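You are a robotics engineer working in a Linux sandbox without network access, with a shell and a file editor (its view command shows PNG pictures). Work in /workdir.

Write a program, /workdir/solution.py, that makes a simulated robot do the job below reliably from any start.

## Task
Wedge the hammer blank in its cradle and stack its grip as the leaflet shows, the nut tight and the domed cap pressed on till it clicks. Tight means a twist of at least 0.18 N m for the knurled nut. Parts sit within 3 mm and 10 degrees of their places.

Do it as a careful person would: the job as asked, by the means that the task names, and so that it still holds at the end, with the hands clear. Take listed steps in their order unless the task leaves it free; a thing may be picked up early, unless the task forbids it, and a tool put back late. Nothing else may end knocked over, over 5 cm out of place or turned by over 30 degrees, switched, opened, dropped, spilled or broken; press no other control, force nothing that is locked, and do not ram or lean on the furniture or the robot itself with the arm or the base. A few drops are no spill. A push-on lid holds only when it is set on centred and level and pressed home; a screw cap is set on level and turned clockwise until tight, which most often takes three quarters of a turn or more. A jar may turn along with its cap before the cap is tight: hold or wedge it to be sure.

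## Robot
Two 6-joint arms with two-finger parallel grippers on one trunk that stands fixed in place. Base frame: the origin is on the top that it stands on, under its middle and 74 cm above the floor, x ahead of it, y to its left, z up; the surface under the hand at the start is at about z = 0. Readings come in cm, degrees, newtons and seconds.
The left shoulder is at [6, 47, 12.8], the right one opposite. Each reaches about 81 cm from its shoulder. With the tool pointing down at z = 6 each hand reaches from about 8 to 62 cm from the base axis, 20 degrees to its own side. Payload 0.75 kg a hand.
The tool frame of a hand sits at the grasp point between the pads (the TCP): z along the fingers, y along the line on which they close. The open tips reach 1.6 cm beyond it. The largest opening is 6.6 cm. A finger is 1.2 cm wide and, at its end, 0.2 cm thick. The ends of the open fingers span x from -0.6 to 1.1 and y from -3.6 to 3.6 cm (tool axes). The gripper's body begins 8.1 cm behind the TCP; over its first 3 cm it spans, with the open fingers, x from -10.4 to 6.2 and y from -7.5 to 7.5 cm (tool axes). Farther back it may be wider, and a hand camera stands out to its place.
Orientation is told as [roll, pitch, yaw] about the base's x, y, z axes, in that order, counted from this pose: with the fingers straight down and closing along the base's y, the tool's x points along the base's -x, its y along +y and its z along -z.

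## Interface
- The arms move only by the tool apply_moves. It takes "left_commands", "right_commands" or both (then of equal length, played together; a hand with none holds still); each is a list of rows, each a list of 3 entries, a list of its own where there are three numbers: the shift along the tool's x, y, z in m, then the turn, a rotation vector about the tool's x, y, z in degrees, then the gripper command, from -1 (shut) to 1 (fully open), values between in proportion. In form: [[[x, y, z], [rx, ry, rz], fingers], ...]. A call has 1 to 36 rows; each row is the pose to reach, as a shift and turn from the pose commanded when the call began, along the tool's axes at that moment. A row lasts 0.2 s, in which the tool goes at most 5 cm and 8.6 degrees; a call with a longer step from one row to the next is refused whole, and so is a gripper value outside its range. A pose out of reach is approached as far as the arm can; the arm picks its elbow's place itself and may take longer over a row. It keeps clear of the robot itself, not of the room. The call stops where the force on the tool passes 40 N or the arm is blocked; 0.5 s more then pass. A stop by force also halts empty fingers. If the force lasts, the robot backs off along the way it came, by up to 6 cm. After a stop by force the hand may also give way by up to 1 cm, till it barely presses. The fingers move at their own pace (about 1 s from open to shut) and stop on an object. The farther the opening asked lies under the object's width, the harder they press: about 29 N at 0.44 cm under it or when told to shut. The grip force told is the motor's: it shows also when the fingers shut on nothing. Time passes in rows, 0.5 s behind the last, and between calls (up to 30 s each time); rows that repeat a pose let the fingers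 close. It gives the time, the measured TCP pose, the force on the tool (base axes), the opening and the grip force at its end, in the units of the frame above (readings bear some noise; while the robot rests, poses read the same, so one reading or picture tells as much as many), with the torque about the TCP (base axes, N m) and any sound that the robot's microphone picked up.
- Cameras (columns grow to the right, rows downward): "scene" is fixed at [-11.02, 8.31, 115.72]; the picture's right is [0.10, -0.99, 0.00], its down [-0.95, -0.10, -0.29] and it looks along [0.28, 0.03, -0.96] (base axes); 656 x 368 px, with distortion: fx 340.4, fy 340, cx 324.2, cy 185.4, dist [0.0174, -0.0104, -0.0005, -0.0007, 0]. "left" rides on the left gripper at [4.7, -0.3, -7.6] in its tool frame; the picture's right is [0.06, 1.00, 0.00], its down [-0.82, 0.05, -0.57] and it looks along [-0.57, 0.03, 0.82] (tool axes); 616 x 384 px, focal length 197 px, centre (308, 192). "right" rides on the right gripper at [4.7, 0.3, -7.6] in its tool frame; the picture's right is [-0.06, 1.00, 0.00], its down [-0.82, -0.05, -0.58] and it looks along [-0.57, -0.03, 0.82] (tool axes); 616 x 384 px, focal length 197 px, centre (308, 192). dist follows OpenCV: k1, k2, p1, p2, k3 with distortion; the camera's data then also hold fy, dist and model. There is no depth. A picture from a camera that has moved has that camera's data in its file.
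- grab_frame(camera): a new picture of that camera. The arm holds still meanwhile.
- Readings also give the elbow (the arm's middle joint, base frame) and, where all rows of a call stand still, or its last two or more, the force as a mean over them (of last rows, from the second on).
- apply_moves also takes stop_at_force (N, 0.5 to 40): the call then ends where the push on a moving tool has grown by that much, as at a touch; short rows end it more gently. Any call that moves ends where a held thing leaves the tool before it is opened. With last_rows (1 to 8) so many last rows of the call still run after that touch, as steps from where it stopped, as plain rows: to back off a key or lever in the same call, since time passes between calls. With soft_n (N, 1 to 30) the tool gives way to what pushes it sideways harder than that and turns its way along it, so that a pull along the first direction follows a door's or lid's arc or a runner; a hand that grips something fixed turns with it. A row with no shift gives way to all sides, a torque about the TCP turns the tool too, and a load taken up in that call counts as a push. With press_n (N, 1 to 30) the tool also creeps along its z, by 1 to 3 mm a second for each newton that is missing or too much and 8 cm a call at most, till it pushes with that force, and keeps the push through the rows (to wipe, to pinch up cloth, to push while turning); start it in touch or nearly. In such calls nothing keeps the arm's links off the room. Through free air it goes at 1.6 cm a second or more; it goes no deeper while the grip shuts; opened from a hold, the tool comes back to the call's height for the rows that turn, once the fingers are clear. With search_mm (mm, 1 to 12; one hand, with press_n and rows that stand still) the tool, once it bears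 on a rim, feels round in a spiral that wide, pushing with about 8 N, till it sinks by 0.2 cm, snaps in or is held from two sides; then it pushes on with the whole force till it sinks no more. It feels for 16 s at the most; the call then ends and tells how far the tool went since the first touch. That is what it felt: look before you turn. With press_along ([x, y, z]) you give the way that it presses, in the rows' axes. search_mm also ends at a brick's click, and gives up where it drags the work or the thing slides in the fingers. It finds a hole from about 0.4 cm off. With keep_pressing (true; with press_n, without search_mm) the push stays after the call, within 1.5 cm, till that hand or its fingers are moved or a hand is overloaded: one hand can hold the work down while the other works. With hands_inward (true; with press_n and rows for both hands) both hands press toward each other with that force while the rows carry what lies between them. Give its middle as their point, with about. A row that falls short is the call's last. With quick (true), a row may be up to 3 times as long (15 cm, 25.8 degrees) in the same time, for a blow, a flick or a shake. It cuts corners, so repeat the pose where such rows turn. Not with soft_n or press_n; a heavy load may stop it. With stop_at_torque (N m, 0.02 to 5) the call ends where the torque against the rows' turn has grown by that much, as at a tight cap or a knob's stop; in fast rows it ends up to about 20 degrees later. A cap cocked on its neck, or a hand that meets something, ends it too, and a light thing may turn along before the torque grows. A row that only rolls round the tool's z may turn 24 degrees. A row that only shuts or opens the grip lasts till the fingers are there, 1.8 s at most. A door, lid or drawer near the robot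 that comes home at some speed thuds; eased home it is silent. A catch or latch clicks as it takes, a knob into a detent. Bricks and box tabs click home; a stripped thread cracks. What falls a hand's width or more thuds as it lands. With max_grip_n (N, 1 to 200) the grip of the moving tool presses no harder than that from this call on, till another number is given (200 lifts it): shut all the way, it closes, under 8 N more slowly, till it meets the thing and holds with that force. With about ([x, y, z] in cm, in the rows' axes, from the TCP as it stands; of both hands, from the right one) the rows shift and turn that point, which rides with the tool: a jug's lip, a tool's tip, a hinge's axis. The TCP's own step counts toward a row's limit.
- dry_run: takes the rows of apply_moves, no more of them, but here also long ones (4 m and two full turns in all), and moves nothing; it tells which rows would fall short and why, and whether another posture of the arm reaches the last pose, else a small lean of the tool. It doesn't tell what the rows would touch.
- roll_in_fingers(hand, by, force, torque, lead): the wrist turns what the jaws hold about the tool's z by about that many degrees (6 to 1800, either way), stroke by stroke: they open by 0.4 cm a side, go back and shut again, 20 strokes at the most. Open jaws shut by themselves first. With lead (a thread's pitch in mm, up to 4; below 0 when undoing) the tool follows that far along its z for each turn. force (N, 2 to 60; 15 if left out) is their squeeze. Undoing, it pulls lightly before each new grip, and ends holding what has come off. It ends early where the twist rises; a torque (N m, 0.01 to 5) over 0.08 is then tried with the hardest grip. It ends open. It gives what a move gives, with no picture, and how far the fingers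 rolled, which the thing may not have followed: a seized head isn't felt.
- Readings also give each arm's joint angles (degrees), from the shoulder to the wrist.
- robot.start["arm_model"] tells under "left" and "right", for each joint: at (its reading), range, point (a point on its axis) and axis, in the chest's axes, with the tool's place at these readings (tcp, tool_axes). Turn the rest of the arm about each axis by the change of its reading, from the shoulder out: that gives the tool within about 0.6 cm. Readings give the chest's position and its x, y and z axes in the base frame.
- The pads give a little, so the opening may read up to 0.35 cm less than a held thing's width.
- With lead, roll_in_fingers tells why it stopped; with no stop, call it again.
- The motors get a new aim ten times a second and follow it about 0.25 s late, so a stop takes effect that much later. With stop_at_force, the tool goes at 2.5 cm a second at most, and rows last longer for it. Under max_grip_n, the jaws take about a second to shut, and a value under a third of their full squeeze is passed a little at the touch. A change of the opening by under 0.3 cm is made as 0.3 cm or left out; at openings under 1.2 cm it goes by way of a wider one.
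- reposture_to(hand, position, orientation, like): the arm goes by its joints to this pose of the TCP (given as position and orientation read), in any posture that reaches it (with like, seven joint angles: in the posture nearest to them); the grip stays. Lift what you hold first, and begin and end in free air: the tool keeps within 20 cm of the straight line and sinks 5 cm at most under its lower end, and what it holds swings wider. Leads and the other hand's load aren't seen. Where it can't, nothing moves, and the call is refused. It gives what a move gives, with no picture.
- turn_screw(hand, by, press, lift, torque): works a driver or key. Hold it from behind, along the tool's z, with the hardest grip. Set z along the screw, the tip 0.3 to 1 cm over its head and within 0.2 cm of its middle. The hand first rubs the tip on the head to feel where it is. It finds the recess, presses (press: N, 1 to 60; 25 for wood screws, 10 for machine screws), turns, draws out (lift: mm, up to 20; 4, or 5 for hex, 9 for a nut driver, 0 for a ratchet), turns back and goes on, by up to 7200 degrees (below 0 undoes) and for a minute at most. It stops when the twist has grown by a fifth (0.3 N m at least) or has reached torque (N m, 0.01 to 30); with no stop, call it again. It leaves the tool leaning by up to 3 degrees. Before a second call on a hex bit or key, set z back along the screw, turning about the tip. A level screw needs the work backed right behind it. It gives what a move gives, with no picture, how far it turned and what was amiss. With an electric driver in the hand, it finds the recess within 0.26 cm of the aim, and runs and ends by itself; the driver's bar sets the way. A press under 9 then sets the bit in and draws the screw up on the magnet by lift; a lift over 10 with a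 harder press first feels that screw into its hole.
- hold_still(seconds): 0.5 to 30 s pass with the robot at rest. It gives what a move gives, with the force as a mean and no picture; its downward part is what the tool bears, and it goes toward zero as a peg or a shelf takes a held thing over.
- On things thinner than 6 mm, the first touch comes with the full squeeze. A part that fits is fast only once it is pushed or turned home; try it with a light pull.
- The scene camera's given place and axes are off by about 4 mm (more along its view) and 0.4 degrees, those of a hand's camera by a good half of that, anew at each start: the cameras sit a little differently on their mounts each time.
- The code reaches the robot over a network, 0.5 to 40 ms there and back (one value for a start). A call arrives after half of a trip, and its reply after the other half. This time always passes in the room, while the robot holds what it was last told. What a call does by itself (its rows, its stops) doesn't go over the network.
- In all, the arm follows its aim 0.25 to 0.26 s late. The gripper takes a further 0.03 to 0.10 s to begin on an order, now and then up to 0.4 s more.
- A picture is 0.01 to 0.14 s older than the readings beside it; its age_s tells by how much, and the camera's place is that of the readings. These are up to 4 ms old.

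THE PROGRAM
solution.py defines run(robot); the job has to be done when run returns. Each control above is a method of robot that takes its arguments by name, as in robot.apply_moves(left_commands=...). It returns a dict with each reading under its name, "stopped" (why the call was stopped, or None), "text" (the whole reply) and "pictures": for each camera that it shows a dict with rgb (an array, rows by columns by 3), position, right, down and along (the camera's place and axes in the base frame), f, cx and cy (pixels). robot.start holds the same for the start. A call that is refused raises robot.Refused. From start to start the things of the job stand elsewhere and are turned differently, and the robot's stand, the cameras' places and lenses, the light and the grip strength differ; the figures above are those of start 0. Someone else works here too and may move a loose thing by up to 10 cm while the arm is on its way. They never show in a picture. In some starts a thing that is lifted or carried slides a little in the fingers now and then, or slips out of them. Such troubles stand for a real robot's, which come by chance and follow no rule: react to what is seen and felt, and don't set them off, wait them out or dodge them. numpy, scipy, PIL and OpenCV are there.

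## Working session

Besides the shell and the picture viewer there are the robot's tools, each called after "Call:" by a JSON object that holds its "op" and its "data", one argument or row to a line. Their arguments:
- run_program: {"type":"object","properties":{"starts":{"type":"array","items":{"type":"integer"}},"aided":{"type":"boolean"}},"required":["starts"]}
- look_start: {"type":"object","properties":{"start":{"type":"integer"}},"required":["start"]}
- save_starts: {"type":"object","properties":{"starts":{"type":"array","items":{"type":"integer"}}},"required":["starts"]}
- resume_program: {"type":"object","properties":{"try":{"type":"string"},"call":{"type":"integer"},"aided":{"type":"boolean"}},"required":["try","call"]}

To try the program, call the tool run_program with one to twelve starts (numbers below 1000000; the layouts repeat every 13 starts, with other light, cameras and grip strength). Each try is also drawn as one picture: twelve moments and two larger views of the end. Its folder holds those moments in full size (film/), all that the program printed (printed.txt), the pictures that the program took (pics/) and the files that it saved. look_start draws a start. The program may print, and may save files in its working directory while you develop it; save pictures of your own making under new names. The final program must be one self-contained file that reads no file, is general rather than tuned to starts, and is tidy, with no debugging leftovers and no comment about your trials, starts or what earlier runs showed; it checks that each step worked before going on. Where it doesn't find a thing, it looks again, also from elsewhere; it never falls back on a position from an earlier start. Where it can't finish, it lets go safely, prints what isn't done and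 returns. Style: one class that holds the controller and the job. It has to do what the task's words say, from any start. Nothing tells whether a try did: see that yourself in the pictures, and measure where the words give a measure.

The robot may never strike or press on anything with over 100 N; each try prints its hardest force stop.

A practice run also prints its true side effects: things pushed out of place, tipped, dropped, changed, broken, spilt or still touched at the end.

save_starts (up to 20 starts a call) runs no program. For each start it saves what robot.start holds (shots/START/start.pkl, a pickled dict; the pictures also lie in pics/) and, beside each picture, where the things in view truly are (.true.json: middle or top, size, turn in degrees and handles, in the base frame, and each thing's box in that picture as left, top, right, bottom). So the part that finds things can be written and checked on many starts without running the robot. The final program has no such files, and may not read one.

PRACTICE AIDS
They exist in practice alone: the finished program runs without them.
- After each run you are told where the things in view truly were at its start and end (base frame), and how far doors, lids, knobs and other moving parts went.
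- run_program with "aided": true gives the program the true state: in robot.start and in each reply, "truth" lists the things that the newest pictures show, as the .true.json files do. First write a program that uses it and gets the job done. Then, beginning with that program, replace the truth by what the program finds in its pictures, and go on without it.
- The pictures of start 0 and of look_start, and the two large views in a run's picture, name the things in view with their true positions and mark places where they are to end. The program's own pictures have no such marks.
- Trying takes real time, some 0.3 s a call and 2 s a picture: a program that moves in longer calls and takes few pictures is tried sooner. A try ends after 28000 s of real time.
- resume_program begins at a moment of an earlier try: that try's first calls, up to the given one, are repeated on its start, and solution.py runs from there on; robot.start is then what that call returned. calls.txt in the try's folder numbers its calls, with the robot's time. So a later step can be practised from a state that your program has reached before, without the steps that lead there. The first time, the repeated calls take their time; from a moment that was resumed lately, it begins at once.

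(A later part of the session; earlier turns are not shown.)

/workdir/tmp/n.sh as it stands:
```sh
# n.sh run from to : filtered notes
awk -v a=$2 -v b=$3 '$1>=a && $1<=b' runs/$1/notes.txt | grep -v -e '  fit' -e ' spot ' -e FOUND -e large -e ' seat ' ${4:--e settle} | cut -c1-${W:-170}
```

Call:
{"op": "run_program", "data": {
  "starts": [141,142,143,144,145,146,147,148,149,151],
  "aided": true
}}

```text
start 141: the program ran to its end; ended at 996 s after 557 calls; force stops 0; side effects: none; picture: runs/056_start141/film.png
truly, at the start (base frame, cm): forged hammer blank middle [33.3, 28.1, 9.4], turned -118.0 degrees; oak wedge middle [28.8, -3.5, 2.3], turned -109.0 degrees; brass guard middle [1.8, -21.7, 0.4], turned -137.0 degrees; horn spacer middle [6.1, 9.1, 0.5], turned -110.0 degrees; fiber spacer middle [27.0, -13.9, 0.4], turned -91.0 degrees; leather washer middle [25.9, 24.7, 0.6], turned -70.0 degrees; leather washer middle [13.1, -14.9, 0.6], turned -95.0 degrees; bone ring middle [-3.1, 21.5, 0.6], turned -69.0 degrees; leather washer middle [24.1, -22.6, 0.6], turned -69.0 degrees; leather washer middle [22.7, 13.6, 0.6], turned -133.0 degrees; fiber spacer middle [3.2, 34.7, 0.4], turned -91.0 degrees; horn spacer middle [8.0, -23.6, 0.5], turned -69.0 degrees; steel pommel middle [22.0, 32.4, 0.5], turned -92.0 degrees; knurled nut middle [20.1, -12.6, 0.6], turned -92.0 degrees; domed cap middle [25.5, -28.9, 0.8], turned -59.0 degrees; mug middle [49.0, -44.5, 4.8], turned -99.0 degrees
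truly, at the end (base frame, cm): forged hammer blank middle [18.0, 3.0, 10.2], turned -90.0 degrees; oak wedge middle [20.1, 2.9, 3.1], turned -90.0 degrees; brass guard middle [18.1, 2.9, 6.7], turned -87.0 degrees; horn spacer middle [18.1, 2.9, 7.6], turned -92.0 degrees; fiber spacer middle [18.0, 2.9, 8.5], turned -90.0 degrees; leather washer middle [18.0, 2.9, 12.8], turned -90.0 degrees; bone ring middle [18.1, 3.0, 11.7], turned -90.0 degrees; leather washer middle [18.1, 3.0, 13.9], turned -90.0 degrees; leather washer middle [18.1, 2.9, 9.4], turned -91.0 degrees; fiber spacer middle [18.1, 3.0, 14.9], turned -89.0 degrees; steel pommel middle [18.1, 3.0, 16.8], turned 89.0 degrees; knurled nut middle [18.0, 3.0, 17.8], turned -170.0 degrees; domed cap middle [18.0, 3.0, 19.5], turned -42.0 degrees; mug middle [49.0, -44.5, 4.8], turned -99.0 degrees; leaflet middle [49.7, 18.9, 13.3], turned -85.0 degrees; grip chart middle [49.8, -15.5, 13.3], turned -85.0 degrees
Setback: the horn is not where it was.
The hammer is done.
calls 557 real 1235 cpu 75

start 142: the program ran to its end; ended at 1048 s after 568 calls; force stops 0; side effects: none; picture: runs/056_start142/film.png
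truly, at the start (base frame, cm): forged hammer blank middle [33.3, 21.7, 9.4], turned -76.0 degrees; oak wedge middle [31.3, -11.1, 2.3], turned -57.0 degrees; brass guard middle [-0.1, -27.8, 0.4], turned -155.0 degrees; horn spacer middle [9.0, 7.8, 0.5], turned -47.0 degrees; fiber spacer middle [15.8, -18.8, 0.4], turned -95.0 degrees; leather washer middle [8.4, 25.0, 0.6], turned -111.0 degrees; leather washer middle [8.7, -18.2, 0.6], turned -88.0 degrees; bone ring middle [-0.2, 25.5, 0.6], turned -69.0 degrees; leather washer middle [8.0, -28.9, 0.6], turned -120.0 degrees; leather washer middle [2.4, 11.6, 0.6], turned -84.0 degrees; fiber spacer middle [19.9, 28.7, 0.4], turned -92.0 degrees; horn spacer middle [9.7, -34.6, 0.5], turned -103.0 degrees; steel pommel middle [14.9, 26.7, 0.5], turned -80.0 degrees; knurled nut middle [21.9, -13.5, 0.6], turned -108.0 degrees; domed cap middle [22.0, -25.5, 0.8], turned -120.0 degrees; mug middle [49.0, -49.5, 4.8], turned -99.0 degrees
truly, at the end (base frame, cm): forged hammer blank middle [18.0, -1.9, 10.2], turned -90.0 degrees; oak wedge middle [20.2, -2.0, 3.1], turned 90.0 degrees; brass guard middle [18.0, -2.0, 6.7], turned -91.0 degrees; horn spacer middle [18.0, -2.0, 7.6], turned -90.0 degrees; fiber spacer middle [18.0, -2.0, 8.5], turned -90.0 degrees; leather washer middle [18.0, -1.9, 12.8], turned 90.0 degrees; leather washer middle [18.0, -1.9, 9.4], turned -90.0 degrees; bone ring middle [17.9, -2.0, 11.7], turned 90.0 degrees; leather washer middle [18.0, -1.9, 13.9], turned 90.0 degrees; leather washer middle [18.0, -1.9, 10.5], turned -90.0 degrees; fiber spacer middle [18.0, -1.9, 14.9], turned 91.0 degrees; steel pommel middle [18.0, -1.9, 16.8], turned -90.0 degrees; knurled nut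 middle [18.0, -1.9, 17.8], turned 168.0 degrees; domed cap middle [18.0, -1.9, 19.5], turned -96.0 degrees; grip chart middle [41.4, -28.9, 13.3], turned -102.0 degrees; mug middle [49.0, -49.5, 4.8], turned -99.0 degrees
Setback: the wedge sticks in its notch.
The hammer is done.
calls 568 real 1346 cpu 97

start 143: the program ran to its end; ended at 1276 s after 713 calls; force stops 0; side effects: none; picture: runs/056_start143/film.png
truly, at the start (base frame, cm): forged hammer blank middle [32.8, 23.6, 9.4], turned -85.0 degrees; oak wedge middle [27.5, 0.5, 2.3], turned -88.0 degrees; brass guard middle [1.3, -15.9, 0.4], turned -136.0 degrees; horn spacer middle [1.9, 18.5, 0.5], turned -65.0 degrees; fiber spacer middle [21.9, -11.4, 0.4], turned -127.0 degrees; leather washer middle [22.6, 41.6, 0.6], turned -90.0 degrees; leather washer middle [10.6, -0.8, 0.6], turned -78.0 degrees; bone ring middle [-0.7, 26.7, 0.6], turned -66.0 degrees; leather washer middle [16.4, -25.2, 0.6], turned -62.0 degrees; leather washer middle [11.1, 22.4, 0.6], turned -142.0 degrees; fiber spacer middle [19.0, 36.3, 0.4], turned -75.0 degrees; horn spacer middle [0.9, -10.0, 0.5], turned -97.0 degrees; steel pommel middle [25.0, 26.4, 0.5], turned -134.0 degrees; knurled nut middle [22.7, -2.9, 0.6], turned -61.0 degrees; domed cap middle [22.6, -20.9, 0.8], turned -70.0 degrees; mug middle [49.0, -39.5, 4.8], turned -99.0 degrees
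truly, at the end (base frame, cm): forged hammer blank middle [18.0, 8.0, 10.2], turned -91.0 degrees; oak wedge middle [20.1, 8.0, 3.1], turned -90.0 degrees; brass guard middle [18.0, 8.0, 6.7], turned -91.0 degrees; horn spacer middle [18.0, 8.0, 7.6], turned -96.0 degrees; leather washer middle [18.0, 8.0, 13.9], turned 87.0 degrees; leather washer middle [18.0, 8.0, 9.4], turned -91.0 degrees; bone ring middle [18.0, 8.0, 11.7], turned 88.0 degrees; leather washer middle [18.0, 8.0, 12.8], turned 88.0 degrees; leather washer middle [18.0, 8.0, 10.5], turned 89.0 degrees; fiber spacer middle [18.0, 8.0, 14.9], turned -92.0 degrees; steel pommel middle [18.0, 8.0, 16.7], turned -93.0 degrees; knurled nut middle [18.0, 8.0, 17.8], turned 180.0 degrees; domed cap middle [18.0, 8.0, 19.5], turned -6.0 degrees; grip chart middle [40.1, -17.6, 13.3], turned -105.0 degrees; leaflet middle [47.3, 19.3, 13.3], turned -92.0 degrees; mug middle [49.0, -39.5, 4.8], turned -99.0 degrees
Setback: the nut does not get tight.
Setback: the nut is not where it was.
REFUSED apply_moves row 1 steps farther than a row can; nothing moved
Setback: a move of the left arm was refused (row 1 steps farther than a row can; nothing moved).
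The hammer is done.
calls 713 real 1657 cpu 91

start 144: the program ran to its end; ended at 946 s after 540 calls; force stops 0; side effects: none; picture: runs/056_start144/film.png
truly, at the start (base frame, cm): forged hammer blank middle [34.4, 19.9, 9.4], turned -107.0 degrees; oak wedge middle [19.0, -22.1, 2.3], turned -70.0 degrees; brass guard middle [2.0, -26.2, 0.4], turned -84.0 degrees; horn spacer middle [12.4, 10.2, 0.5], turned -86.0 degrees; fiber spacer middle [27.5, -25.6, 0.4], turned -128.0 degrees; leather washer middle [28.9, 24.5, 0.6], turned -84.0 degrees; leather washer middle [7.4, -21.9, 0.6], turned -70.0 degrees; bone ring middle [1.0, 26.6, 0.6], turned -62.0 degrees; leather washer middle [24.5, -35.7, 0.6], turned -76.0 degrees; leather washer middle [4.8, 10.4, 0.6], turned -107.0 degrees; fiber spacer middle [16.4, 32.6, 0.4], turned -93.0 degrees; horn spacer middle [7.0, -27.9, 0.5], turned -77.0 degrees; steel pommel middle [22.5, 28.7, 0.5], turned -65.0 degrees; knurled nut middle [13.2, -21.8, 0.6], turned -116.0 degrees; domed cap middle [29.3, -21.0, 0.8], turned -110.0 degrees; mug middle [49.0, -49.5, 4.8], turned -99.0 degrees
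truly, at the end (base frame, cm): forged hammer blank middle [18.0, -2.0, 10.2], turned -90.0 degrees; oak wedge middle [20.1, -2.0, 3.1], turned 89.0 degrees; brass guard middle [18.0, -2.0, 6.7], turned 90.0 degrees; horn spacer middle [18.1, -2.0, 7.6], turned -90.0 degrees; fiber spacer middle [18.0, -2.0, 8.5], turned -90.0 degrees; leather washer middle [18.0, -2.0, 12.8], turned -90.0 degrees; leather washer middle [18.0, -2.0, 10.5], turned -91.0 degrees; bone ring middle [18.0, -2.0, 11.7], turned -91.0 degrees; leather washer middle [18.0, -2.0, 13.9], turned 88.0 degrees; leather washer middle [18.0, -2.0, 9.4], turned -91.0 degrees; fiber spacer middle [18.0, -2.0, 14.9], turned 89.0 degrees; steel pommel middle [18.0, -2.0, 16.8], turned -92.0 degrees; knurled nut middle [18.0, -2.0, 17.8], turned 170.0 degrees; domed cap middle [18.0, -2.0, 19.5], turned -51.0 degrees; grip chart middle [43.3, -29.2, 13.3], turned -81.0 degrees; mug middle [49.0, -49.5, 4.8], turned -99.0 degrees
The hammer is done.
calls 540 real 1264 cpu 57

start 145: the program ran to its end; ended at 865 s after 502 calls; force stops 0; side effects: none; picture: runs/056_start145/film.png
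truly, at the start (base frame, cm): forged hammer blank middle [25.9, 16.5, 9.4], turned -80.0 degrees; oak wedge middle [33.9, -8.0, 2.3], turned -89.0 degrees; brass guard middle [8.8, -33.3, 0.4], turned -145.0 degrees; horn spacer middle [0.2, 10.4, 0.5], turned -102.0 degrees; fiber spacer middle [20.0, -19.2, 0.4], turned -107.0 degrees; leather washer middle [26.2, 30.7, 0.6], turned -67.0 degrees; leather washer middle [2.6, -17.8, 0.6], turned -37.0 degrees; bone ring middle [10.1, 30.4, 0.6], turned -87.0 degrees; leather washer middle [8.8, -20.0, 0.6], turned -69.0 degrees; leather washer middle [17.4, 19.6, 0.6], turned -81.0 degrees; fiber spacer middle [20.1, 28.8, 0.4], turned -70.0 degrees; horn spacer middle [21.3, -25.5, 0.5], turned -44.0 degrees; steel pommel middle [2.0, 28.8, 0.5], turned -100.0 degrees; knurled nut middle [11.6, -9.1, 0.6], turned -59.0 degrees; domed cap middle [14.9, -14.4, 0.8], turned -84.0 degrees; mug middle [49.0, -44.5, 4.8], turned -99.0 degrees
truly, at the end (base frame, cm): forged hammer blank middle [18.0, 3.1, 10.2], turned -90.0 degrees; oak wedge middle [20.1, 3.0, 3.1], turned 90.0 degrees; brass guard middle [18.0, 3.0, 6.7], turned -91.0 degrees; horn spacer middle [18.0, 3.0, 7.6], turned -88.0 degrees; fiber spacer middle [18.0, 3.0, 8.5], turned -89.0 degrees; leather washer middle [18.0, 3.0, 13.9], turned -91.0 degrees; leather washer middle [18.0, 3.0, 12.8], turned -91.0 degrees; bone ring middle [18.0, 3.0, 11.7], turned 89.0 degrees; leather washer middle [18.0, 3.0, 9.4], turned -91.0 degrees; steel pommel middle [18.0, 3.0, 16.7], turned 88.0 degrees; knurled nut middle [18.0, 3.1, 17.8], turned -151.0 degrees; domed cap middle [18.0, 3.1, 19.5], turned -86.0 degrees; grip chart middle [40.6, -23.3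, 13.3], turned -100.0 degrees; leaflet middle [45.2, 18.5, 13.3], turned -88.0 degrees; mug middle [49.0, -44.5, 4.8], turned -99.0 degrees
The hammer is done.
calls 502 real 1096 cpu 58

start 146: the program ran to its end; ended at 981 s after 537 calls; force stops 0; side effects: none; picture: runs/056_start146/film.png
truly, at the start (base frame, cm): forged hammer blank middle [23.1, 23.9, 9.4], turned -91.0 degrees; oak wedge middle [33.9, -8.3, 2.3], turned -127.0 degrees; brass guard middle [-3.1, -29.1, 0.4], turned -116.0 degrees; horn spacer middle [3.3, 11.4, 0.5], turned -57.0 degrees; fiber spacer middle [7.0, -22.2, 0.4], turned -58.0 degrees; leather washer middle [6.6, 21.1, 0.6], turned -86.0 degrees; leather washer middle [9.4, -9.1, 0.6], turned -44.0 degrees; bone ring middle [-1.2, 23.8, 0.6], turned -72.0 degrees; leather washer middle [7.8, -34.2, 0.6], turned -71.0 degrees; leather washer middle [12.3, 17.0, 0.6], turned -95.0 degrees; fiber spacer middle [5.7, 34.4, 0.4], turned -52.0 degrees; horn spacer middle [1.4, -17.0, 0.5], turned -116.0 degrees; steel pommel middle [28.9, 15.6, 0.5], turned -87.0 degrees; knurled nut middle [17.9, -22.4, 0.6], turned -108.0 degrees; domed cap middle [21.5, -28.6, 0.8], turned -107.0 degrees; mug middle [49.0, -49.5, 4.8], turned -99.0 degrees
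truly, at the end (base frame, cm): forged hammer blank middle [18.0, -2.0, 10.2], turned -91.0 degrees; oak wedge middle [20.1, -1.9, 3.1], turned 90.0 degrees; brass guard middle [18.0, -2.0, 6.7], turned 89.0 degrees; horn spacer middle [18.0, -2.0, 7.6], turned -91.0 degrees; fiber spacer middle [18.0, -2.0, 8.5], turned 89.0 degrees; leather washer middle [18.0, -2.0, 12.8], turned -92.0 degrees; leather washer middle [18.0, -2.0, 9.4], turned -91.0 degrees; bone ring middle [18.0, -2.0, 11.7], turned 89.0 degrees; leather washer middle [18.0, -2.0, 13.9], turned -92.0 degrees; leather washer middle [18.0, -2.0, 10.5], turned -91.0 degrees; fiber spacer middle [18.0, -2.0, 14.9], turned 89.0 degrees; steel pommel middle [18.0, -2.0, 16.8], turned -91.0 degrees; knurled nut middle [18.0, -2.0, 17.8], turned -178.0 degrees; domed cap middle [18.0, -2.0, 19.5], turned -77.0 degrees; grip chart middle [41.0, -25.7, 13.3], turned -65.0 degrees; mug middle [49.0, -49.5, 4.8], turned -99.0 degrees
Setback: the fiber is not where it was.
The hammer is done.
calls 537 real 1255 cpu 87

start 147: the program ran to its end; ended at 1412 s after 607 calls; force stops 0; side effects: none; picture: runs/056_start147/film.png
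truly, at the start (base frame, cm): forged hammer blank middle [27.2, 24.1, 9.4], turned -89.0 degrees; oak wedge middle [28.5, -13.6, 2.3], turned -110.0 degrees; brass guard middle [7.3, -32.8, 0.4], turned -115.0 degrees; horn spacer middle [11.7, 9.7, 0.5], turned -113.0 degrees; fiber spacer middle [20.7, -22.4, 0.4], turned -110.0 degrees; leather washer middle [26.8, 40.1, 0.6], turned -124.0 degrees; leather washer middle [5.9, -19.9, 0.6], turned -70.0 degrees; bone ring middle [7.1, 29.0, 0.6], turned -79.0 degrees; leather washer middle [13.8, -33.1, 0.6], turned -60.0 degrees; leather washer middle [5.2, 8.9, 0.6], turned -134.0 degrees; fiber spacer middle [11.8, 29.6, 0.4], turned -92.0 degrees; horn spacer middle [17.8, -15.5, 0.5], turned -94.0 degrees; steel pommel middle [17.6, 28.2, 0.5], turned -94.0 degrees; knurled nut middle [3.1, -14.6, 0.6], turned -92.0 degrees; mug middle [49.0, -44.5, 4.8], turned -99.0 degrees; leaflet middle [45.1, 19.3, 13.3], turned -90.0 degrees
truly, at the end (base frame, cm): forged hammer blank middle [18.0, 3.0, 10.2], turned -90.0 degrees; oak wedge middle [20.1, 3.0, 3.1], turned 89.0 degrees; brass guard middle [18.0, 3.0, 6.7], turned 90.0 degrees; horn spacer middle [18.0, 3.0, 7.6], turned -90.0 degrees; fiber spacer middle [18.0, 3.0, 8.5], turned -92.0 degrees; leather washer middle [18.0, 3.0, 13.9], turned -91.0 degrees; leather washer middle [18.0, 3.0, 10.5], turned -90.0 degrees; bone ring middle [18.0, 3.0, 11.7], turned 90.0 degrees; leather washer middle [18.0, 3.0, 12.8], turned 90.0 degrees; leather washer middle [18.0, 3.0, 9.4], turned -90.0 degrees; fiber spacer middle [21.6, 7.5, 3.2], turned -119.0 degrees; horn spacer middle [17.8, -15.5, 0.5], turned -94.0 degrees; steel pommel middle [17.6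, 28.2, 0.5], turned -94.0 degrees; knurled nut middle [3.1, -14.6, 0.6], turned -92.0 degrees; domed cap middle [19.9, -27.2, 0.8], turned -65.0 degrees; leaflet middle [45.1, 19.3, 13.3], turned -90.0 degrees
Setback: the left arm was stopped in row 28 (left hand): the held thing left the tool; the commanded pose is now the measured one.
Setback: the fiber is not where it was.
Setback: the fiber was not found.
Setback: the fiber was not found.
Setback: the fiber was not found.
Setback: the fiber is not in its place.
Setback: the fiber is not where it was.
Not done: fitting fiber, horn, pommel, nut, cap.
calls 607 real 1560 cpu 293

start 148: the program ran to its end; ended at 837 s after 472 calls; force stops 0; side effects: none; picture: runs/056_start148/film.png
truly, at the start (base frame, cm): forged hammer blank middle [31.3, 12.5, 9.4], turned -74.0 degrees; oak wedge middle [14.0, -12.5, 2.3], turned -121.0 degrees; brass guard middle [2.7, -29.9, 0.4], turned -109.0 degrees; horn spacer middle [8.7, 22.1, 0.5], turned -66.0 degrees; fiber spacer middle [10.0, -22.9, 0.4], turned -122.0 degrees; leather washer middle [22.0, 19.9, 0.6], turned -143.0 degrees; leather washer middle [5.3, -10.6, 0.6], turned -63.0 degrees; bone ring middle [1.6, 13.5, 0.6], turned -96.0 degrees; leather washer middle [10.1, -32.8, 0.6], turned -95.0 degrees; leather washer middle [8.6, 4.8, 0.6], turned -87.0 degrees; fiber spacer middle [7.1, 30.1, 0.4], turned -104.0 degrees; horn spacer middle [21.3, -33.1, 0.5], turned -91.0 degrees; knurled nut middle [19.2, -16.3, 0.6], turned -95.0 degrees; domed cap middle [21.7, -28.1, 0.8], turned -113.0 degrees; leaflet middle [48.3, 9.1, 13.3], turned -99.0 degrees; masking tape middle [49.0, 45.5, 1.3], turned -81.0 degrees
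truly, at the end (base frame, cm): forged hammer blank middle [18.0, -2.0, 10.2], turned -90.0 degrees; oak wedge middle [20.1, -2.0, 3.1], turned -90.0 degrees; brass guard middle [18.0, -2.0, 6.7], turned 89.0 degrees; horn spacer middle [18.0, -2.0, 7.6], turned 89.0 degrees; fiber spacer middle [18.0, -2.0, 8.5], turned -91.0 degrees; leather washer middle [18.0, -2.0, 12.8], turned -91.0 degrees; leather washer middle [18.0, -2.0, 10.5], turned -90.0 degrees; bone ring middle [18.0, -2.1, 11.7], turned -90.0 degrees; leather washer middle [18.0, -2.0, 13.9], turned 89.0 degrees; leather washer middle [18.0, -2.0, 9.4], turned -92.0 degrees; fiber spacer middle [18.0, -2.0, 14.9], turned 89.0 degrees; horn spacer middle [18.0, -2.0, 15.8], turned 89.0 degrees; steel pommel middle [18.0, -2.0, 16.8], turned 89.0 degrees; knurled nut middle [18.0, -2.0, 17.8], turned 86.0 degrees; domed cap middle [18.0, -2.0, 19.5], turned -97.0 degrees; grip chart middle [39.4, -27.5, 13.3], turned -108.0 degrees
The hammer is done.
calls 472 real 1101 cpu 52

start 149: the program ran to its end; ended at 1314 s after 677 calls; force stops 0; side effects: none; picture: runs/056_start149/film.png
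truly, at the start (base frame, cm): forged hammer blank middle [25.6, 14.0, 9.4], turned -68.0 degrees; oak wedge middle [16.4, -20.3, 2.3], turned -130.0 degrees; brass guard middle [2.7, -33.5, 0.4], turned -121.0 degrees; horn spacer middle [7.7, 4.5, 0.5], turned -52.0 degrees; fiber spacer middle [6.5, -20.8, 0.4], turned -124.0 degrees; leather washer middle [20.3, 33.2, 0.6], turned -92.0 degrees; leather washer middle [14.4, -14.1, 0.6], turned -35.0 degrees; bone ring middle [1.1, 19.2, 0.6], turned -65.0 degrees; leather washer middle [8.8, -30.6, 0.6], turned -81.0 degrees; leather washer middle [16.1, 17.6, 0.6], turned -130.0 degrees; fiber spacer middle [7.6, 33.8, 0.4], turned -94.0 degrees; horn spacer middle [20.5, -26.1, 0.5], turned -79.0 degrees; steel pommel middle [15.9, 26.1, 0.5], turned -115.0 degrees; knurled nut middle [6.5, -8.6, 0.6], turned -86.0 degrees; domed cap middle [29.3, -21.2, 0.8], turned -109.0 degrees; leaflet middle [42.5, 11.1, 13.3], turned -96.0 degrees
truly, at the end (base frame, cm): forged hammer blank middle [18.0, -2.0, 10.2], turned -89.0 degrees; oak wedge middle [20.2, -1.8, 4.0], turned -90.0 degrees; brass guard middle [18.0, -2.0, 6.7], turned -90.0 degrees; horn spacer middle [18.0, -2.0, 7.6], turned 90.0 degrees; fiber spacer middle [18.0, -2.0, 8.5], turned -90.0 degrees; leather washer middle [18.0, -1.9, 13.9], turned 90.0 degrees; leather washer middle [18.0, -2.0, 9.4], turned -91.0 degrees; bone ring middle [18.0, -1.9, 11.7], turned -90.0 degrees; leather washer middle [18.0, -1.9, 12.8], turned 90.0 degrees; leather washer middle [18.0, -2.0, 10.5], turned -91.0 degrees; fiber spacer middle [18.0, -2.0, 14.9], turned -90.0 degrees; horn spacer middle [18.0, -2.0, 15.8], turned -90.0 degrees; steel pommel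 middle [18.0, -2.0, 16.7], turned 89.0 degrees; knurled nut middle [18.0, -2.0, 17.8], turned 131.0 degrees; domed cap middle [18.0, -2.0, 19.5], turned -82.0 degrees; grip chart middle [44.4, -25.3, 13.3], turned -102.0 degrees
Setback: the horn was not found.
Setback: the nut is not where it was.
Setback: the nut had to be drawn clear first.
The hammer is done.
calls 677 real 1641 cpu 166

start 151: the program ran to its end; ended at 1016 s after 602 calls; force stops 0; side effects: none; picture: runs/056_start151/film.png
truly, at the start (base frame, cm): forged hammer blank middle [25.5, 27.1, 9.4], turned -64.0 degrees; oak wedge middle [19.1, -13.4, 2.3], turned -57.0 degrees; brass guard middle [0.4, -34.7, 0.4], turned -140.0 degrees; horn spacer middle [3.1, 9.6, 0.5], turned -92.0 degrees; fiber spacer middle [6.6, -12.3, 0.4], turned -94.0 degrees; leather washer middle [-2.2, 33.1, 0.6], turned -116.0 degrees; leather washer middle [9.7, -18.9, 0.6], turned -78.0 degrees; bone ring middle [-4.5, 23.6, 0.6], turned -79.0 degrees; leather washer middle [17.8, -25.1, 0.6], turned -82.0 degrees; leather washer middle [10.0, 16.0, 0.6], turned -80.0 degrees; fiber spacer middle [14.4, 33.2, 0.4], turned -83.0 degrees; steel pommel middle [9.5, 28.9, 0.5], turned -93.0 degrees; knurled nut middle [13.2, -13.3, 0.6], turned -77.0 degrees; domed cap middle [23.9, -21.9, 0.8], turned -102.0 degrees; mug middle [44.0, -44.5, 4.8], turned -99.0 degrees; grip chart middle [39.2, -24.1, 13.3], turned -88.0 degrees
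truly, at the end (base frame, cm): forged hammer blank middle [13.0, 3.0, 10.2], turned -91.0 degrees; oak wedge middle [15.1, 3.0, 3.1], turned 89.0 degrees; brass guard middle [13.0, 3.0, 6.7], turned -91.0 degrees; leather washer middle [13.0, 3.0, 13.9], turned -91.0 degrees; bone ring middle [13.0, 3.0, 11.7], turned -91.0 degrees; leather washer middle [13.0, 3.0, 9.4], turned -90.0 degrees; steel pommel middle [13.0, 3.0, 16.8], turned -92.0 degrees; knurled nut middle [13.0, 3.0, 17.8], turned -118.0 degrees; domed cap middle [13.0, 3.0, 19.5], turned -61.0 degrees; grip chart middle [39.2, -24.1, 13.3], turned -88.0 degrees; mug middle [44.0, -44.5, 4.8], turned -99.0 degrees; masking tape middle [44.0, 50.5, 1.3], turned -81.0 degrees; leaflet middle [44.3, 12.8, 13.3], turned -91.0 degrees
The hammer is done.
calls 602 real 1250 cpu 60
```

```bash
cd /workdir; echo 149; W=200 sh tmp/n.sh 056_start149 50 110 | head -24; awk '$1>=60 && $1<=82' runs/056_start149/notes.txt | grep -e 'fit wedge' -e SLID | cut -c1-150; echo 142; W=200 sh tmp/n.sh 056_start142 50 135 | head -30; grep -h 'confirm wedge' runs/04[279]*/notes.txt runs/05[16]*/notes.txt | awk '{$1="";$2="";print}' | grep -v '3\.1\]'
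```

```text
149
53 139s CHECKPOINT 00blank
55 160s trip blank left berth 0.10
65 173s width blank 0.58 0.58
67 176s end -1.00
72 187s blank in [-0.08  0.01  1.45  0.14 -3.1   0.08]
73 189s lowered 0.23
76 193s confirm blank True [ 0.05 -0.03  0.  ] [([18.0, -2.1, 10.2], -90.0, [8.5, 2.6, 18.8])]
76 193s CHECKPOINT 01wedge
78 195s trip wedge left berth 2.71
80 201s recognise wedge 2.86 [ 3.08 -1.18  0.52 -2.07 -1.47 -0.49 -0.38 -2.23 -1.71]
86 209s width wedge 1.48 1.56
95 232s ready [-0.05 -0.05  0.23]
96 234s down [-0.12 -0.07 -0.49]
97 235s deep [-0.02  0.02 -0.5 ]
98 237s lowered 1.17
102 242s SLID wedge 0.68 0.80 [ 0.19 -0.05  0.27] [-3.2   5.09  1.55]
102 242s confirm wedge True [ 0.2  -0.04  0.27] [([20.2, -1.7, 4.0], -90.0, [3.6, 1.6, 4.6])]
102 242s CHECKPOINT 02guard
106 255s trip guard right bench 1.30
108 259s recognise guard 6.06 [ 1.52  6.03 -3.22 -2.83  0.37  0.14 -0.07  2.75 -3.28]
80 201s   fit wedge 0.80 71 0 [ 0.02 -0.01  0.02] [ 0.01 -0.02 -0.61]
142
50 109s confirm blank True [-0.06 -0.03  0.  ] [([18.0, -1.9, 10.2], -90.0, [8.5, 2.6, 18.8])]
50 109s CHECKPOINT 01wedge
56 116s trip wedge right berth 1.30
58 124s recognise wedge 2.69 [ 2.9  -2.39 -1.84 -2.83 -2.29 -3.38 -2.96 -3.24 -3.03]
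66 134s width wedge 3.47 3.60
72 154s SLID wedge 0.74 0.85 [ 0.01 -0.54 -0.16] [-13.66  -0.22  -0.03]
75 158s ready [-0.05 -0.12  0.23]
76 160s down [-0.03 -0.05 -0.1 ]
77 166s rubbed [-0.02 -0.21 -0.7 ]
78 167s deep [-0.02 -0.2  -0.68]
79 169s lowered 1.52
79 169s SETBACK the wedge sticks in its notch
82 173s SLID wedge 0.60 0.80 [-0.04  0.5   0.13] [ 5.45  0.16 -1.1 ]
118 255s lean 1234.61 1357.29 [0. 0. 0. 0. 0. 0.]
118 255s CHECKPOINT 01wedge
120 286s trip wedge right berth 0.88
122 293s recognise wedge 8.63 [ 8.65  1.11 -1.   -1.03  1.16 -1.84 -2.07 -1.31 -2.77]
130 303s width wedge 3.47 3.60
  confirm wedge True [ 0.2 -0.04 0.27] [([20.2, -1.7, 4.0], -90.0, [3.6, 1.6, 4.6])]
```

```bash
cd /workdir && wc -l dev/src/*.py && cat dev/src/h_job.py
```

```text
   449 dev/src/a_geometry.py
   133 dev/src/b_pictures.py
   281 dev/src/c_filter.py
   272 dev/src/d_finding.py
   255 dev/src/e_motion.py
   153 dev/src/f_plan.py
   123 dev/src/g_handle.py
   348 dev/src/h_job.py
  2014 total
    # ------------------------------------------------------------ fitting the parts

    def check_pair(self, thing, base):
        """Look how a held thing and its counterpart stand to each other."""
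        self.loosen(base, doubt(0.04, 0.04, 0.02, 0.1, 0.1, 0.3) if base.kind == "blank" else lying(0.05, 0.1))
        self.loosen(thing, doubt(0.1, 0.03, 0.1, 0.5, 1.5, 1))
        if not self.check(thing.holder, thing, base)[1]:
            raise Setback(f"the {thing.kind} or the {base.kind} is not as expected")
        if base.kind == "blank" and self.off_axis(apply(base.pose, (0, 0, STUD_Z))) > LEAN:
            raise Setback("the blank leans")

    def off_axis(self, point):
        """How far a point is from the upright line through the middle of the cradle's pocket."""
        return np.linalg.norm(apply(inverse(self.the("cradle").pose), point)[:2])

    def straighten(self, base):
        """Take a blank that leans in the cradle by its tip and set it upright."""
        ways = self.ways_to_take(base, [base.pose], grasps("blank", "right"))
        if not ways:
            raise Setback("no hand reaches the leaning blank")
        hand, grasp = ways[0].hand, ways[0].grasp
        seat = min(same_poses("blank", self.seat("blank")), key=lambda T: np.linalg.norm(offset(T, base.pose)))
        self.make_way(hand)
        self.jaws[hand] = grasp.opening
        self.travel(hand, backed(base.pose @ grasp.pose, grasp.rise))
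        self.check(hand, base)
        self.settle(hand, backed(base.pose @ grasp.pose, 1.5), 0.25, tries=3)
        self.settle(hand, base.pose @ grasp.pose, 0.2, tries=3)
        self.set_jaws(hand, 0)
        self.slide(hand, raised(between(base.pose, seat, 1.15) @ grasp.pose, -0.4), seat @ grasp.pose, stride=0.3, free=False)
        self.put(base, seat, doubt(0.07, 0.07, 0.05, 0.3, 0.3, 0.5))
        self.set_jaws(hand, grasp.opening)
        raise Setback("the blank had to be set upright first")

    def enter(self, thing, base, mouth, depth, slack, rub):
        """Lower a held thing so far past the mouth of its counterpart, rubbing it round lightly where it bears on the rim.

        Later tries aim a little nearer to the camera or farther off, which is what a picture tells least.
        """
        hand = thing.holder
        sight = ((self.tool(hand) @ self.mount[hand])[:3, 2] @ (base.pose @ mouth)[:3, :3]) * (1, 1, 0)

        def tool_at(*place):
            return self.carrying(thing, base.pose @ mouth @ pose(place + aside * sight))

        def reached():
            return offset(base.pose @ mouth, self.where(thing))[:3] - aside * sight

        def sinks():
            if reached()[2] < -0.2:
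                self.slide(hand, tool_at(0, 0, -depth), stride=0.3, free=False)
                self.note("deep", reached())
            return reached()[2] < 0.35 - depth

        for aside in (0, 0, 0.3, -0.3, 0, 0.5, -0.5, 0):
            self.slide(hand, tool_at(0, 0, 0.4))
            self.check_pair(thing, base)
            self.settle(hand, tool_at(0, 0, 0.3), (*slack, 0.2), thing.pose[:3, 3], tries=3)
            self.note("ready", reached())
            self.slide(hand, tool_at(0, 0, -0.55), stride=0.3, free=False)
            self.note("down", reached())
            if reached()[2] < -0.33 and sinks():
                return
            (x, y, z), shares = reached(), np.linspace(0, 1, 22)
            angles = np.arctan2(-y, -x) + 4 * np.pi * shares
            circle = np.c_[np.cos(angles), np.sin(angles)] * rub * np.minimum(1, 4 * np.minimum(shares + 0.1, 1 - shares))[:, None]
            self.drive(hand, [self.posture(hand, tool_at(a - 0.7 * x, b, min(z - 0.3, -0.5) - 0.15 * share))
                              for (a, b), share in zip(circle, shares)], False)
            self.note("rubbed", reached())
            if sinks():
                return
        raise Setback(f"the {thing.kind} does not go onto the {base.kind}")

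    def lower(self, thing, T):
        """Lower a held thing toward a pose, and tell how far above it it stays."""
        self.slide(thing.holder, self.carrying(thing, T), stride=0.7, free=False)
        self.note("lowered", self.where(thing)[2, 3] - T[2, 3])
        return self.where(thing)[2, 3] - T[2, 3]

    def fit_blank(self, blank, berth):
        """The end of the head that suits the arm dips into the pocket and slides against its wall; then the blank is set upright."""
        hand, cradle = blank.holder, self.the("cradle")
        turn = pose(yaw=heading(inverse(cradle.pose) @ berth))

        def leaning(end, x, y, z, roll, pitch):
            corner, lean = pose((4.25 * end, -1.3, 0)), nudge(doubt(x * end, y, RIM_Z + z, roll, pitch * end, 0))
            return self.carrying(blank, cradle.pose @ corner @ lean @ inverse(corner) @ turn)

        postures = np.array([self.posture(hand, leaning(end, -0.4, 0.05, 0.8, 3, 7)) for end in (1, -1)])
        end = (1, -1)[np.argmin(cramp(joint_slack(postures)) - self.room(hand, postures, self.opening(hand)).clip(None, 1))]
        tool_at, corner = partial(leaning, end), (4.25 * end, -1.3, 0)
        self.note("end", end * np.sign(turn[0, 0]))
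        self.travel(hand, tool_at(-0.4, 0.05, 1.3, 3, 7))
        for _ in range(5):
            self.check_pair(blank, cradle)
            self.settle(hand, tool_at(-0.4, 0.05, 0.3, 3, 7), 0.15, apply(blank.pose @ inverse(turn), corner), tries=4)
            self.slide(hand, tool_at(-0.4, 0.05, -0.75, 3, 7), tool_at(0.2, -0.1, -0.85, 2, 7),
                       tool_at(0.3, -0.1, -1.1, 1, 5), tool_at(0.25, -0.05, -1.5, 0, 2.5), stride=0.25, free=False)
            self.check_pair(blank, cradle)
            self.note("blank in", offset(cradle.pose @ turn, self.where(blank)) * [1, 1, 1, 57, 57, 57])
            if self.where(blank)[2, 3] < RIM_Z - 0.5:
                break
            self.slide(hand, tool_at(0, 0, 0.3, 1, 1), tool_at(-0.4, 0.05, 1.3, 3, 7), stride=0.5)
        else:
            raise Setback("the head does not go into the pocket")
        seat = self.seat("blank") @ turn
        if self.lower(blank, raised(seat, -0.3)) > 1:
            raise Setback("the head sticks in the pocket")
        self.let_go(blank, seat, doubt(0.07, 0.07, 0.02, 0.1, 0.1, 0.4))
        self.slide(hand, raised(self.tool(hand), 6.5), stride=1.5)

    def fit_wedge(self, wedge, berth):
        """Push the wedge down its notch to the floor."""
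        hand, cradle = wedge.holder, self.the("cradle")
        mouth = pose((0, NOTCH_Y, RIM_Z), yaw=heading(inverse(cradle.pose) @ berth))
        self.travel(hand, self.carrying(wedge, raised(cradle.pose @ mouth, 1.5)))
        self.enter(wedge, cradle, mouth, 0.65, (0.1, 0.1), (0.25, 0.25))
        seat = raised(cradle.pose @ mouth, FLOOR_Z - RIM_Z)
        if self.lower(wedge, raised(seat, -1.2)) > 1.5:
            raise Setback("the wedge sticks in its notch")
        self.slide(hand, self.tool(hand), free=False)
        self.let_go(wedge, seat, doubt(0.07, 0.07, 0.1, 1, 1, 1))
        self.slide(hand, backed(self.tool(hand), 3.5))

    def over_stud(self, thing, berth, slack, rub):
        """Slip a held thing over the tip of the stud, and tell its seat on the stack."""
        hand, blank = thing.holder, self.the("blank")
        turn = pose(yaw=heading(inverse(blank.pose) @ berth))
        mouth = raised(turn, STUD_Z)
        self.travel(hand, self.carrying(thing, raised(blank.pose @ mouth @ pose(PEEK), 1.5)))
        self.check_pair(thing, blank)
        lowest = raised(blank.pose @ turn, max(stack_height(self.stack), DROP_Z) + 0.3)
        if self.room(hand, self.posture(hand, self.carrying(thing, lowest)), self.opening(hand))[0] < -0.3:
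            raise Setback(f"the {thing.kind} has slid too far in the fingers")
        self.settle(hand, self.carrying(thing, raised(blank.pose @ mouth @ pose(PEEK), 1.5)), 0.5, tries=2)
        self.slide(hand, self.carrying(thing, raised(blank.pose @ mouth, 1.4)))
        self.threaded = thing.kind in GRIP
        self.enter(thing, blank, mouth, 0.75 if thing.kind == "cap" else 1, slack, rub)
        return self.seat(thing.kind) @ turn

    def fit_ring(self, ring, berth):
        hand = ring.holder
        seat = self.over_stud(ring, berth, (0.2, 0.08), (0.1, 0.42))
        goal = raised(seat, max(0.1, DROP_Z - stack_height(self.stack)))
        left = self.lower(ring, goal)
        for extra in (0.5, 1.1):
            if left > 0.25:
                left = self.lower(ring, raised(goal, -extra)) - extra
        if left > np.clip(TANG_Z + FLOOR_Z - goal[2, 3] - 0.5, 0.4, 1.5):
            raise Setback(f"the {ring.kind} sticks on the tang")
        self.let_go(ring, seat, doubt(0.07, 0.05, 0.1, 1, 1, 3))
        self.slide(hand, raised(self.tool(hand), STUD_Z + FLOOR_Z + 1.8 - self.tool(hand)[2, 3]), stride=2)

    def fit_nut(self, nut, berth):
        """Set the nut on its thread and start it."""
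        hand = nut.holder
        seat = self.over_stud(nut, berth, (0.08, 0.08), (0.28, 0.38))
        if self.lower(nut, raised(seat, THREAD - 0.35)) > 0.9:
            raise Setback("the nut sticks on the stud")
        self.roll(hand, min(self.joints(hand)[5] / DEG + 120, STROKE), stop_at_torque=0.12)
        self.let_go(nut, raised(seat, THREAD), doubt(0.04, 0.04, 0.1, 0.5, 0.5, 1))

    def fit_cap(self, cap, berth):
        """Set the cap on the stud and push, a little harder each time, till it clicks."""
        hand = cap.holder
        seat = self.over_stud(cap, berth, (0.07, 0.07), (0.28, 0.38))
        for depth in (0.6, 1.3, 1.8, 2.3):
            self.lower(cap, raised(seat, -depth))
            if self.clicked:
                break
        self.slide(hand, self.tool(hand), free=False)
        self.let_go(cap, raised(seat, 0.2), doubt(0.05, 0.05, 0.15, 1, 1, 1))
        self.slide(hand, raised(self.tool(hand), 3))

    # ------------------------------------------------------------ making the parts fast

    def come_over(self, thing):
        """Bring a hand over a placed thing, unless one is there already, and tell which."""
        hand = min(HANDS, key=lambda hand: np.linalg.norm(self.tool(hand)[:3, 3] - thing.pose[:3, 3]))
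        if np.linalg.norm(self.tool(hand)[:2, 3] - thing.pose[:2, 3]) < 8:
            return hand
        ways = self.ways_to_fit(thing)
        if not ways:
            raise Setback(f"no hand reaches the {thing.kind}")
        way = ways[0]
        T = way.berth @ way.grasp.pose
        self.make_way(way.hand)
        self.jaws[way.hand] = way.grasp.release
        self.travel(way.hand, raised(T, 3.5 if thing.kind == "wedge" else STUD_Z + FLOOR_Z + 3 - T[2, 3]))
        return way.hand

    def grip_nut(self, hand, nut, angle):
        """Turn the open hand back to an angle, take the nut about its axis and tell how far it still has to run."""
        self.roll(hand, angle)
        self.loosen(self.the("blank"), doubt(0.04, 0.04, 0.02, 0.1, 0.1, 0.3))
        self.loosen(nut, doubt(0.04, 0.04, 0.1, 0.1, 0.1, 1))
        if not self.check(hand, nut)[1]:
            raise Setback("the nut is not on the stud")
        seat = self.seat("nut")
        height = np.clip(nut.pose[2, 3] - seat[2, 3], 0, THREAD)
        self.settle(hand, aim((*nut.pose[:2, 3], seat[2, 3] + height + 1.72), heading(self.tool(hand)) / DEG + 180),
                    (0.1, 0.12, 0.12), tries=3)
        self.set_jaws(hand, 0)
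        if abs(self.opening(hand) - 2.55) > 0.25:
            raise Setback("the fingers did not close on the nut")
        return height

    def turn_nut(self, hand, angle, stride, twist):
        """Turn the gripped nut on and open the fingers, above it if it has slipped out; True if it withstood the twist."""
        withstood = not self.roll(hand, angle, stride, stop_at_torque=twist)
        self.note("twist", twist, withstood, self.joints(hand)[5] / DEG, self.true("nut"))
        if self.opening(hand) < 2:
            self.slide(hand, raised(self.tool(hand), 3))
        self.set_jaws(hand, 3.5)
        return withstood

    def tighten(self, hand, nut):
        """Run the nut down in long strokes; then tighten it in short ones, so that it cannot roll out of the pads."""
        for _ in range(16):
            height = self.grip_nut(hand, nut, -STROKE)
            if not self.turn_nut(hand, STROKE, 22, 0.1):
                nut.pose = raised(nut.pose, -PITCH * STROKE / 180)
            elif height < 0.3:
                break
        else:
            raise Setback("the nut does not run down")
        stops = 0
        for twist in np.linspace(0.225, 0.195, 16):
            self.grip_nut(hand, nut, -12)
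            stops += self.turn_nut(hand, 12, 5, twist)
            if stops == 2:
                break
        self.slide(hand, raised(self.tool(hand), 3.5))
        if not stops:
            raise Setback("the nut does not get tight")

    def press(self, hand, cap):
        """Press the cap home with the shut fingertips."""
        def tips_at(height):
            top = raised(cap.pose, SHAPES["cap"].size[2] + 0.5 + height)
            return aim(top[:3, 3], heading(self.tool(hand)) / DEG + 180) @ pose(-PAD)

        self.slide(hand, tips_at(1.5))
        self.confirm(hand, cap)
        self.set_jaws(hand, 0)
        self.settle(hand, tips_at(0.4), (0.1, 0.08, 0.2))
        for depth in (1.5, 2.3, 3):
            self.slide(hand, tips_at(-depth), stride=0.5, free=False)
            if self.clicked:
                break
        self.slide(hand, tips_at(0), tips_at(1.5), free=False)
        self.set_jaws(hand, 3.5)
        if not self.clicked:
            raise Setback("the cap does not click")

    def confirm(self, hand, thing):
        """See that a placed thing sits where it belongs."""
        found = self.check(hand, thing)[1]
        miss = offset(self.seat(thing.kind), thing.pose)[:3]
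        self.note("confirm", thing.kind, found, miss, self.true(thing.kind))
        if not found or np.linalg.norm(miss) > 0.6 or thing.kind != "wedge" and self.off_axis(thing.pose[:3, 3]) > LEAN:
            raise Setback(f"the {thing.kind} is not in its place")

    # ------------------------------------------------------------ the whole job

    def bring(self, thing):
        """Carry a part to its place, by way of the bench where no one grasp suits both ends."""
        for _ in range(4):
            trip = self.plan_trip(thing)
            self.note("trip", thing.kind, trip.hand, trip.goal, trip.strain)
            try:
                self.approach(thing, trip)
                (self.drag if trip.goal == "room" else self.take)(thing, trip)
                if trip.goal == "berth":
                    return getattr(self, "fit_ring" if thing.kind in GRIP else "fit_" + thing.kind)(thing, trip.end)
                self.set_down(thing, trip.end)
            except Setback:
                self.tried += [(trip.hand, self.posture(trip.hand, T @ trip.grasp.pose)) for T in (trip.start, trip.end)]
                raise
        raise Setback(f"the {thing.kind} gets no nearer to its place")

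    def install(self, kind):
        """Fit a part of some kind, make it fast and see that it sits."""
        thing = max((thing for thing in self.things if thing.kind == kind), default=None,
                    key=lambda thing: (thing.placed, not upright(thing.pose), -np.linalg.norm((thing.pose - self.seat(kind))[:3, 3])))
        if thing is None:
            raise Setback(f"the {kind} was not found")
        if not thing.placed:
            self.threaded = False
            self.bring(thing)
        hand = self.come_over(thing)
        if kind == "nut":
            self.tighten(hand, thing)
        elif kind == "cap" and not self.clicked:
            self.press(hand, thing)
        self.confirm(hand, thing)

    def seated(self, kind):
        return [thing for thing in self.things if thing.kind == kind and thing.placed]

    def step(self):
        """Install the next part. A ring that went over the stud and has shown up nowhere else is on the tang, however dim it looks."""
        kind, base = self.todo[0], self.the("blank")
        if kind != "blank" and self.off_axis(apply(base.pose, (0, 0, STUD_Z))) > LEAN:
            self.straighten(base)
        if not (self.threaded and (self.seated(kind) or kind in self.missing())):
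            self.install(kind)
        if kind in RINGS:
            self.stack += (kind,)
            base.model = blank(self.stack)
            for thing in self.seated(kind):
                self.forget(thing)
        self.todo.pop(0)
        self.tried, self.threaded = [], False

    def run(self):
        surveyed = False
        while self.todo and self.setbacks < PATIENCE:
            try:
                if not surveyed:
                    for hand in HANDS:
                        self.empty_hand(hand)
                    self.survey()
                self.step()
                self.setbacks, surveyed = 0, True
            except Exception as setback:
                print(f"Setback: {setback}.")
                self.note("SETBACK", setback)
                self.setbacks, surveyed = self.setbacks + 1, False
        self.retire()
        print("Not done: fitting " + ", ".join(self.todo) + "." if self.todo else "The hammer is done.")

    def retire(self):
        """Let go and take both hands clear."""
        for hand in HANDS:
            try:
                self.empty_hand(hand)
                self.withdraw(hand)
                self.travel(hand, HOME[hand])
            except Exception as setback:
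                print(f"The {hand} hand stays where it is: {setback}.")

    def note(self, *what):
        pass

    def note_found(self):
        pass
```

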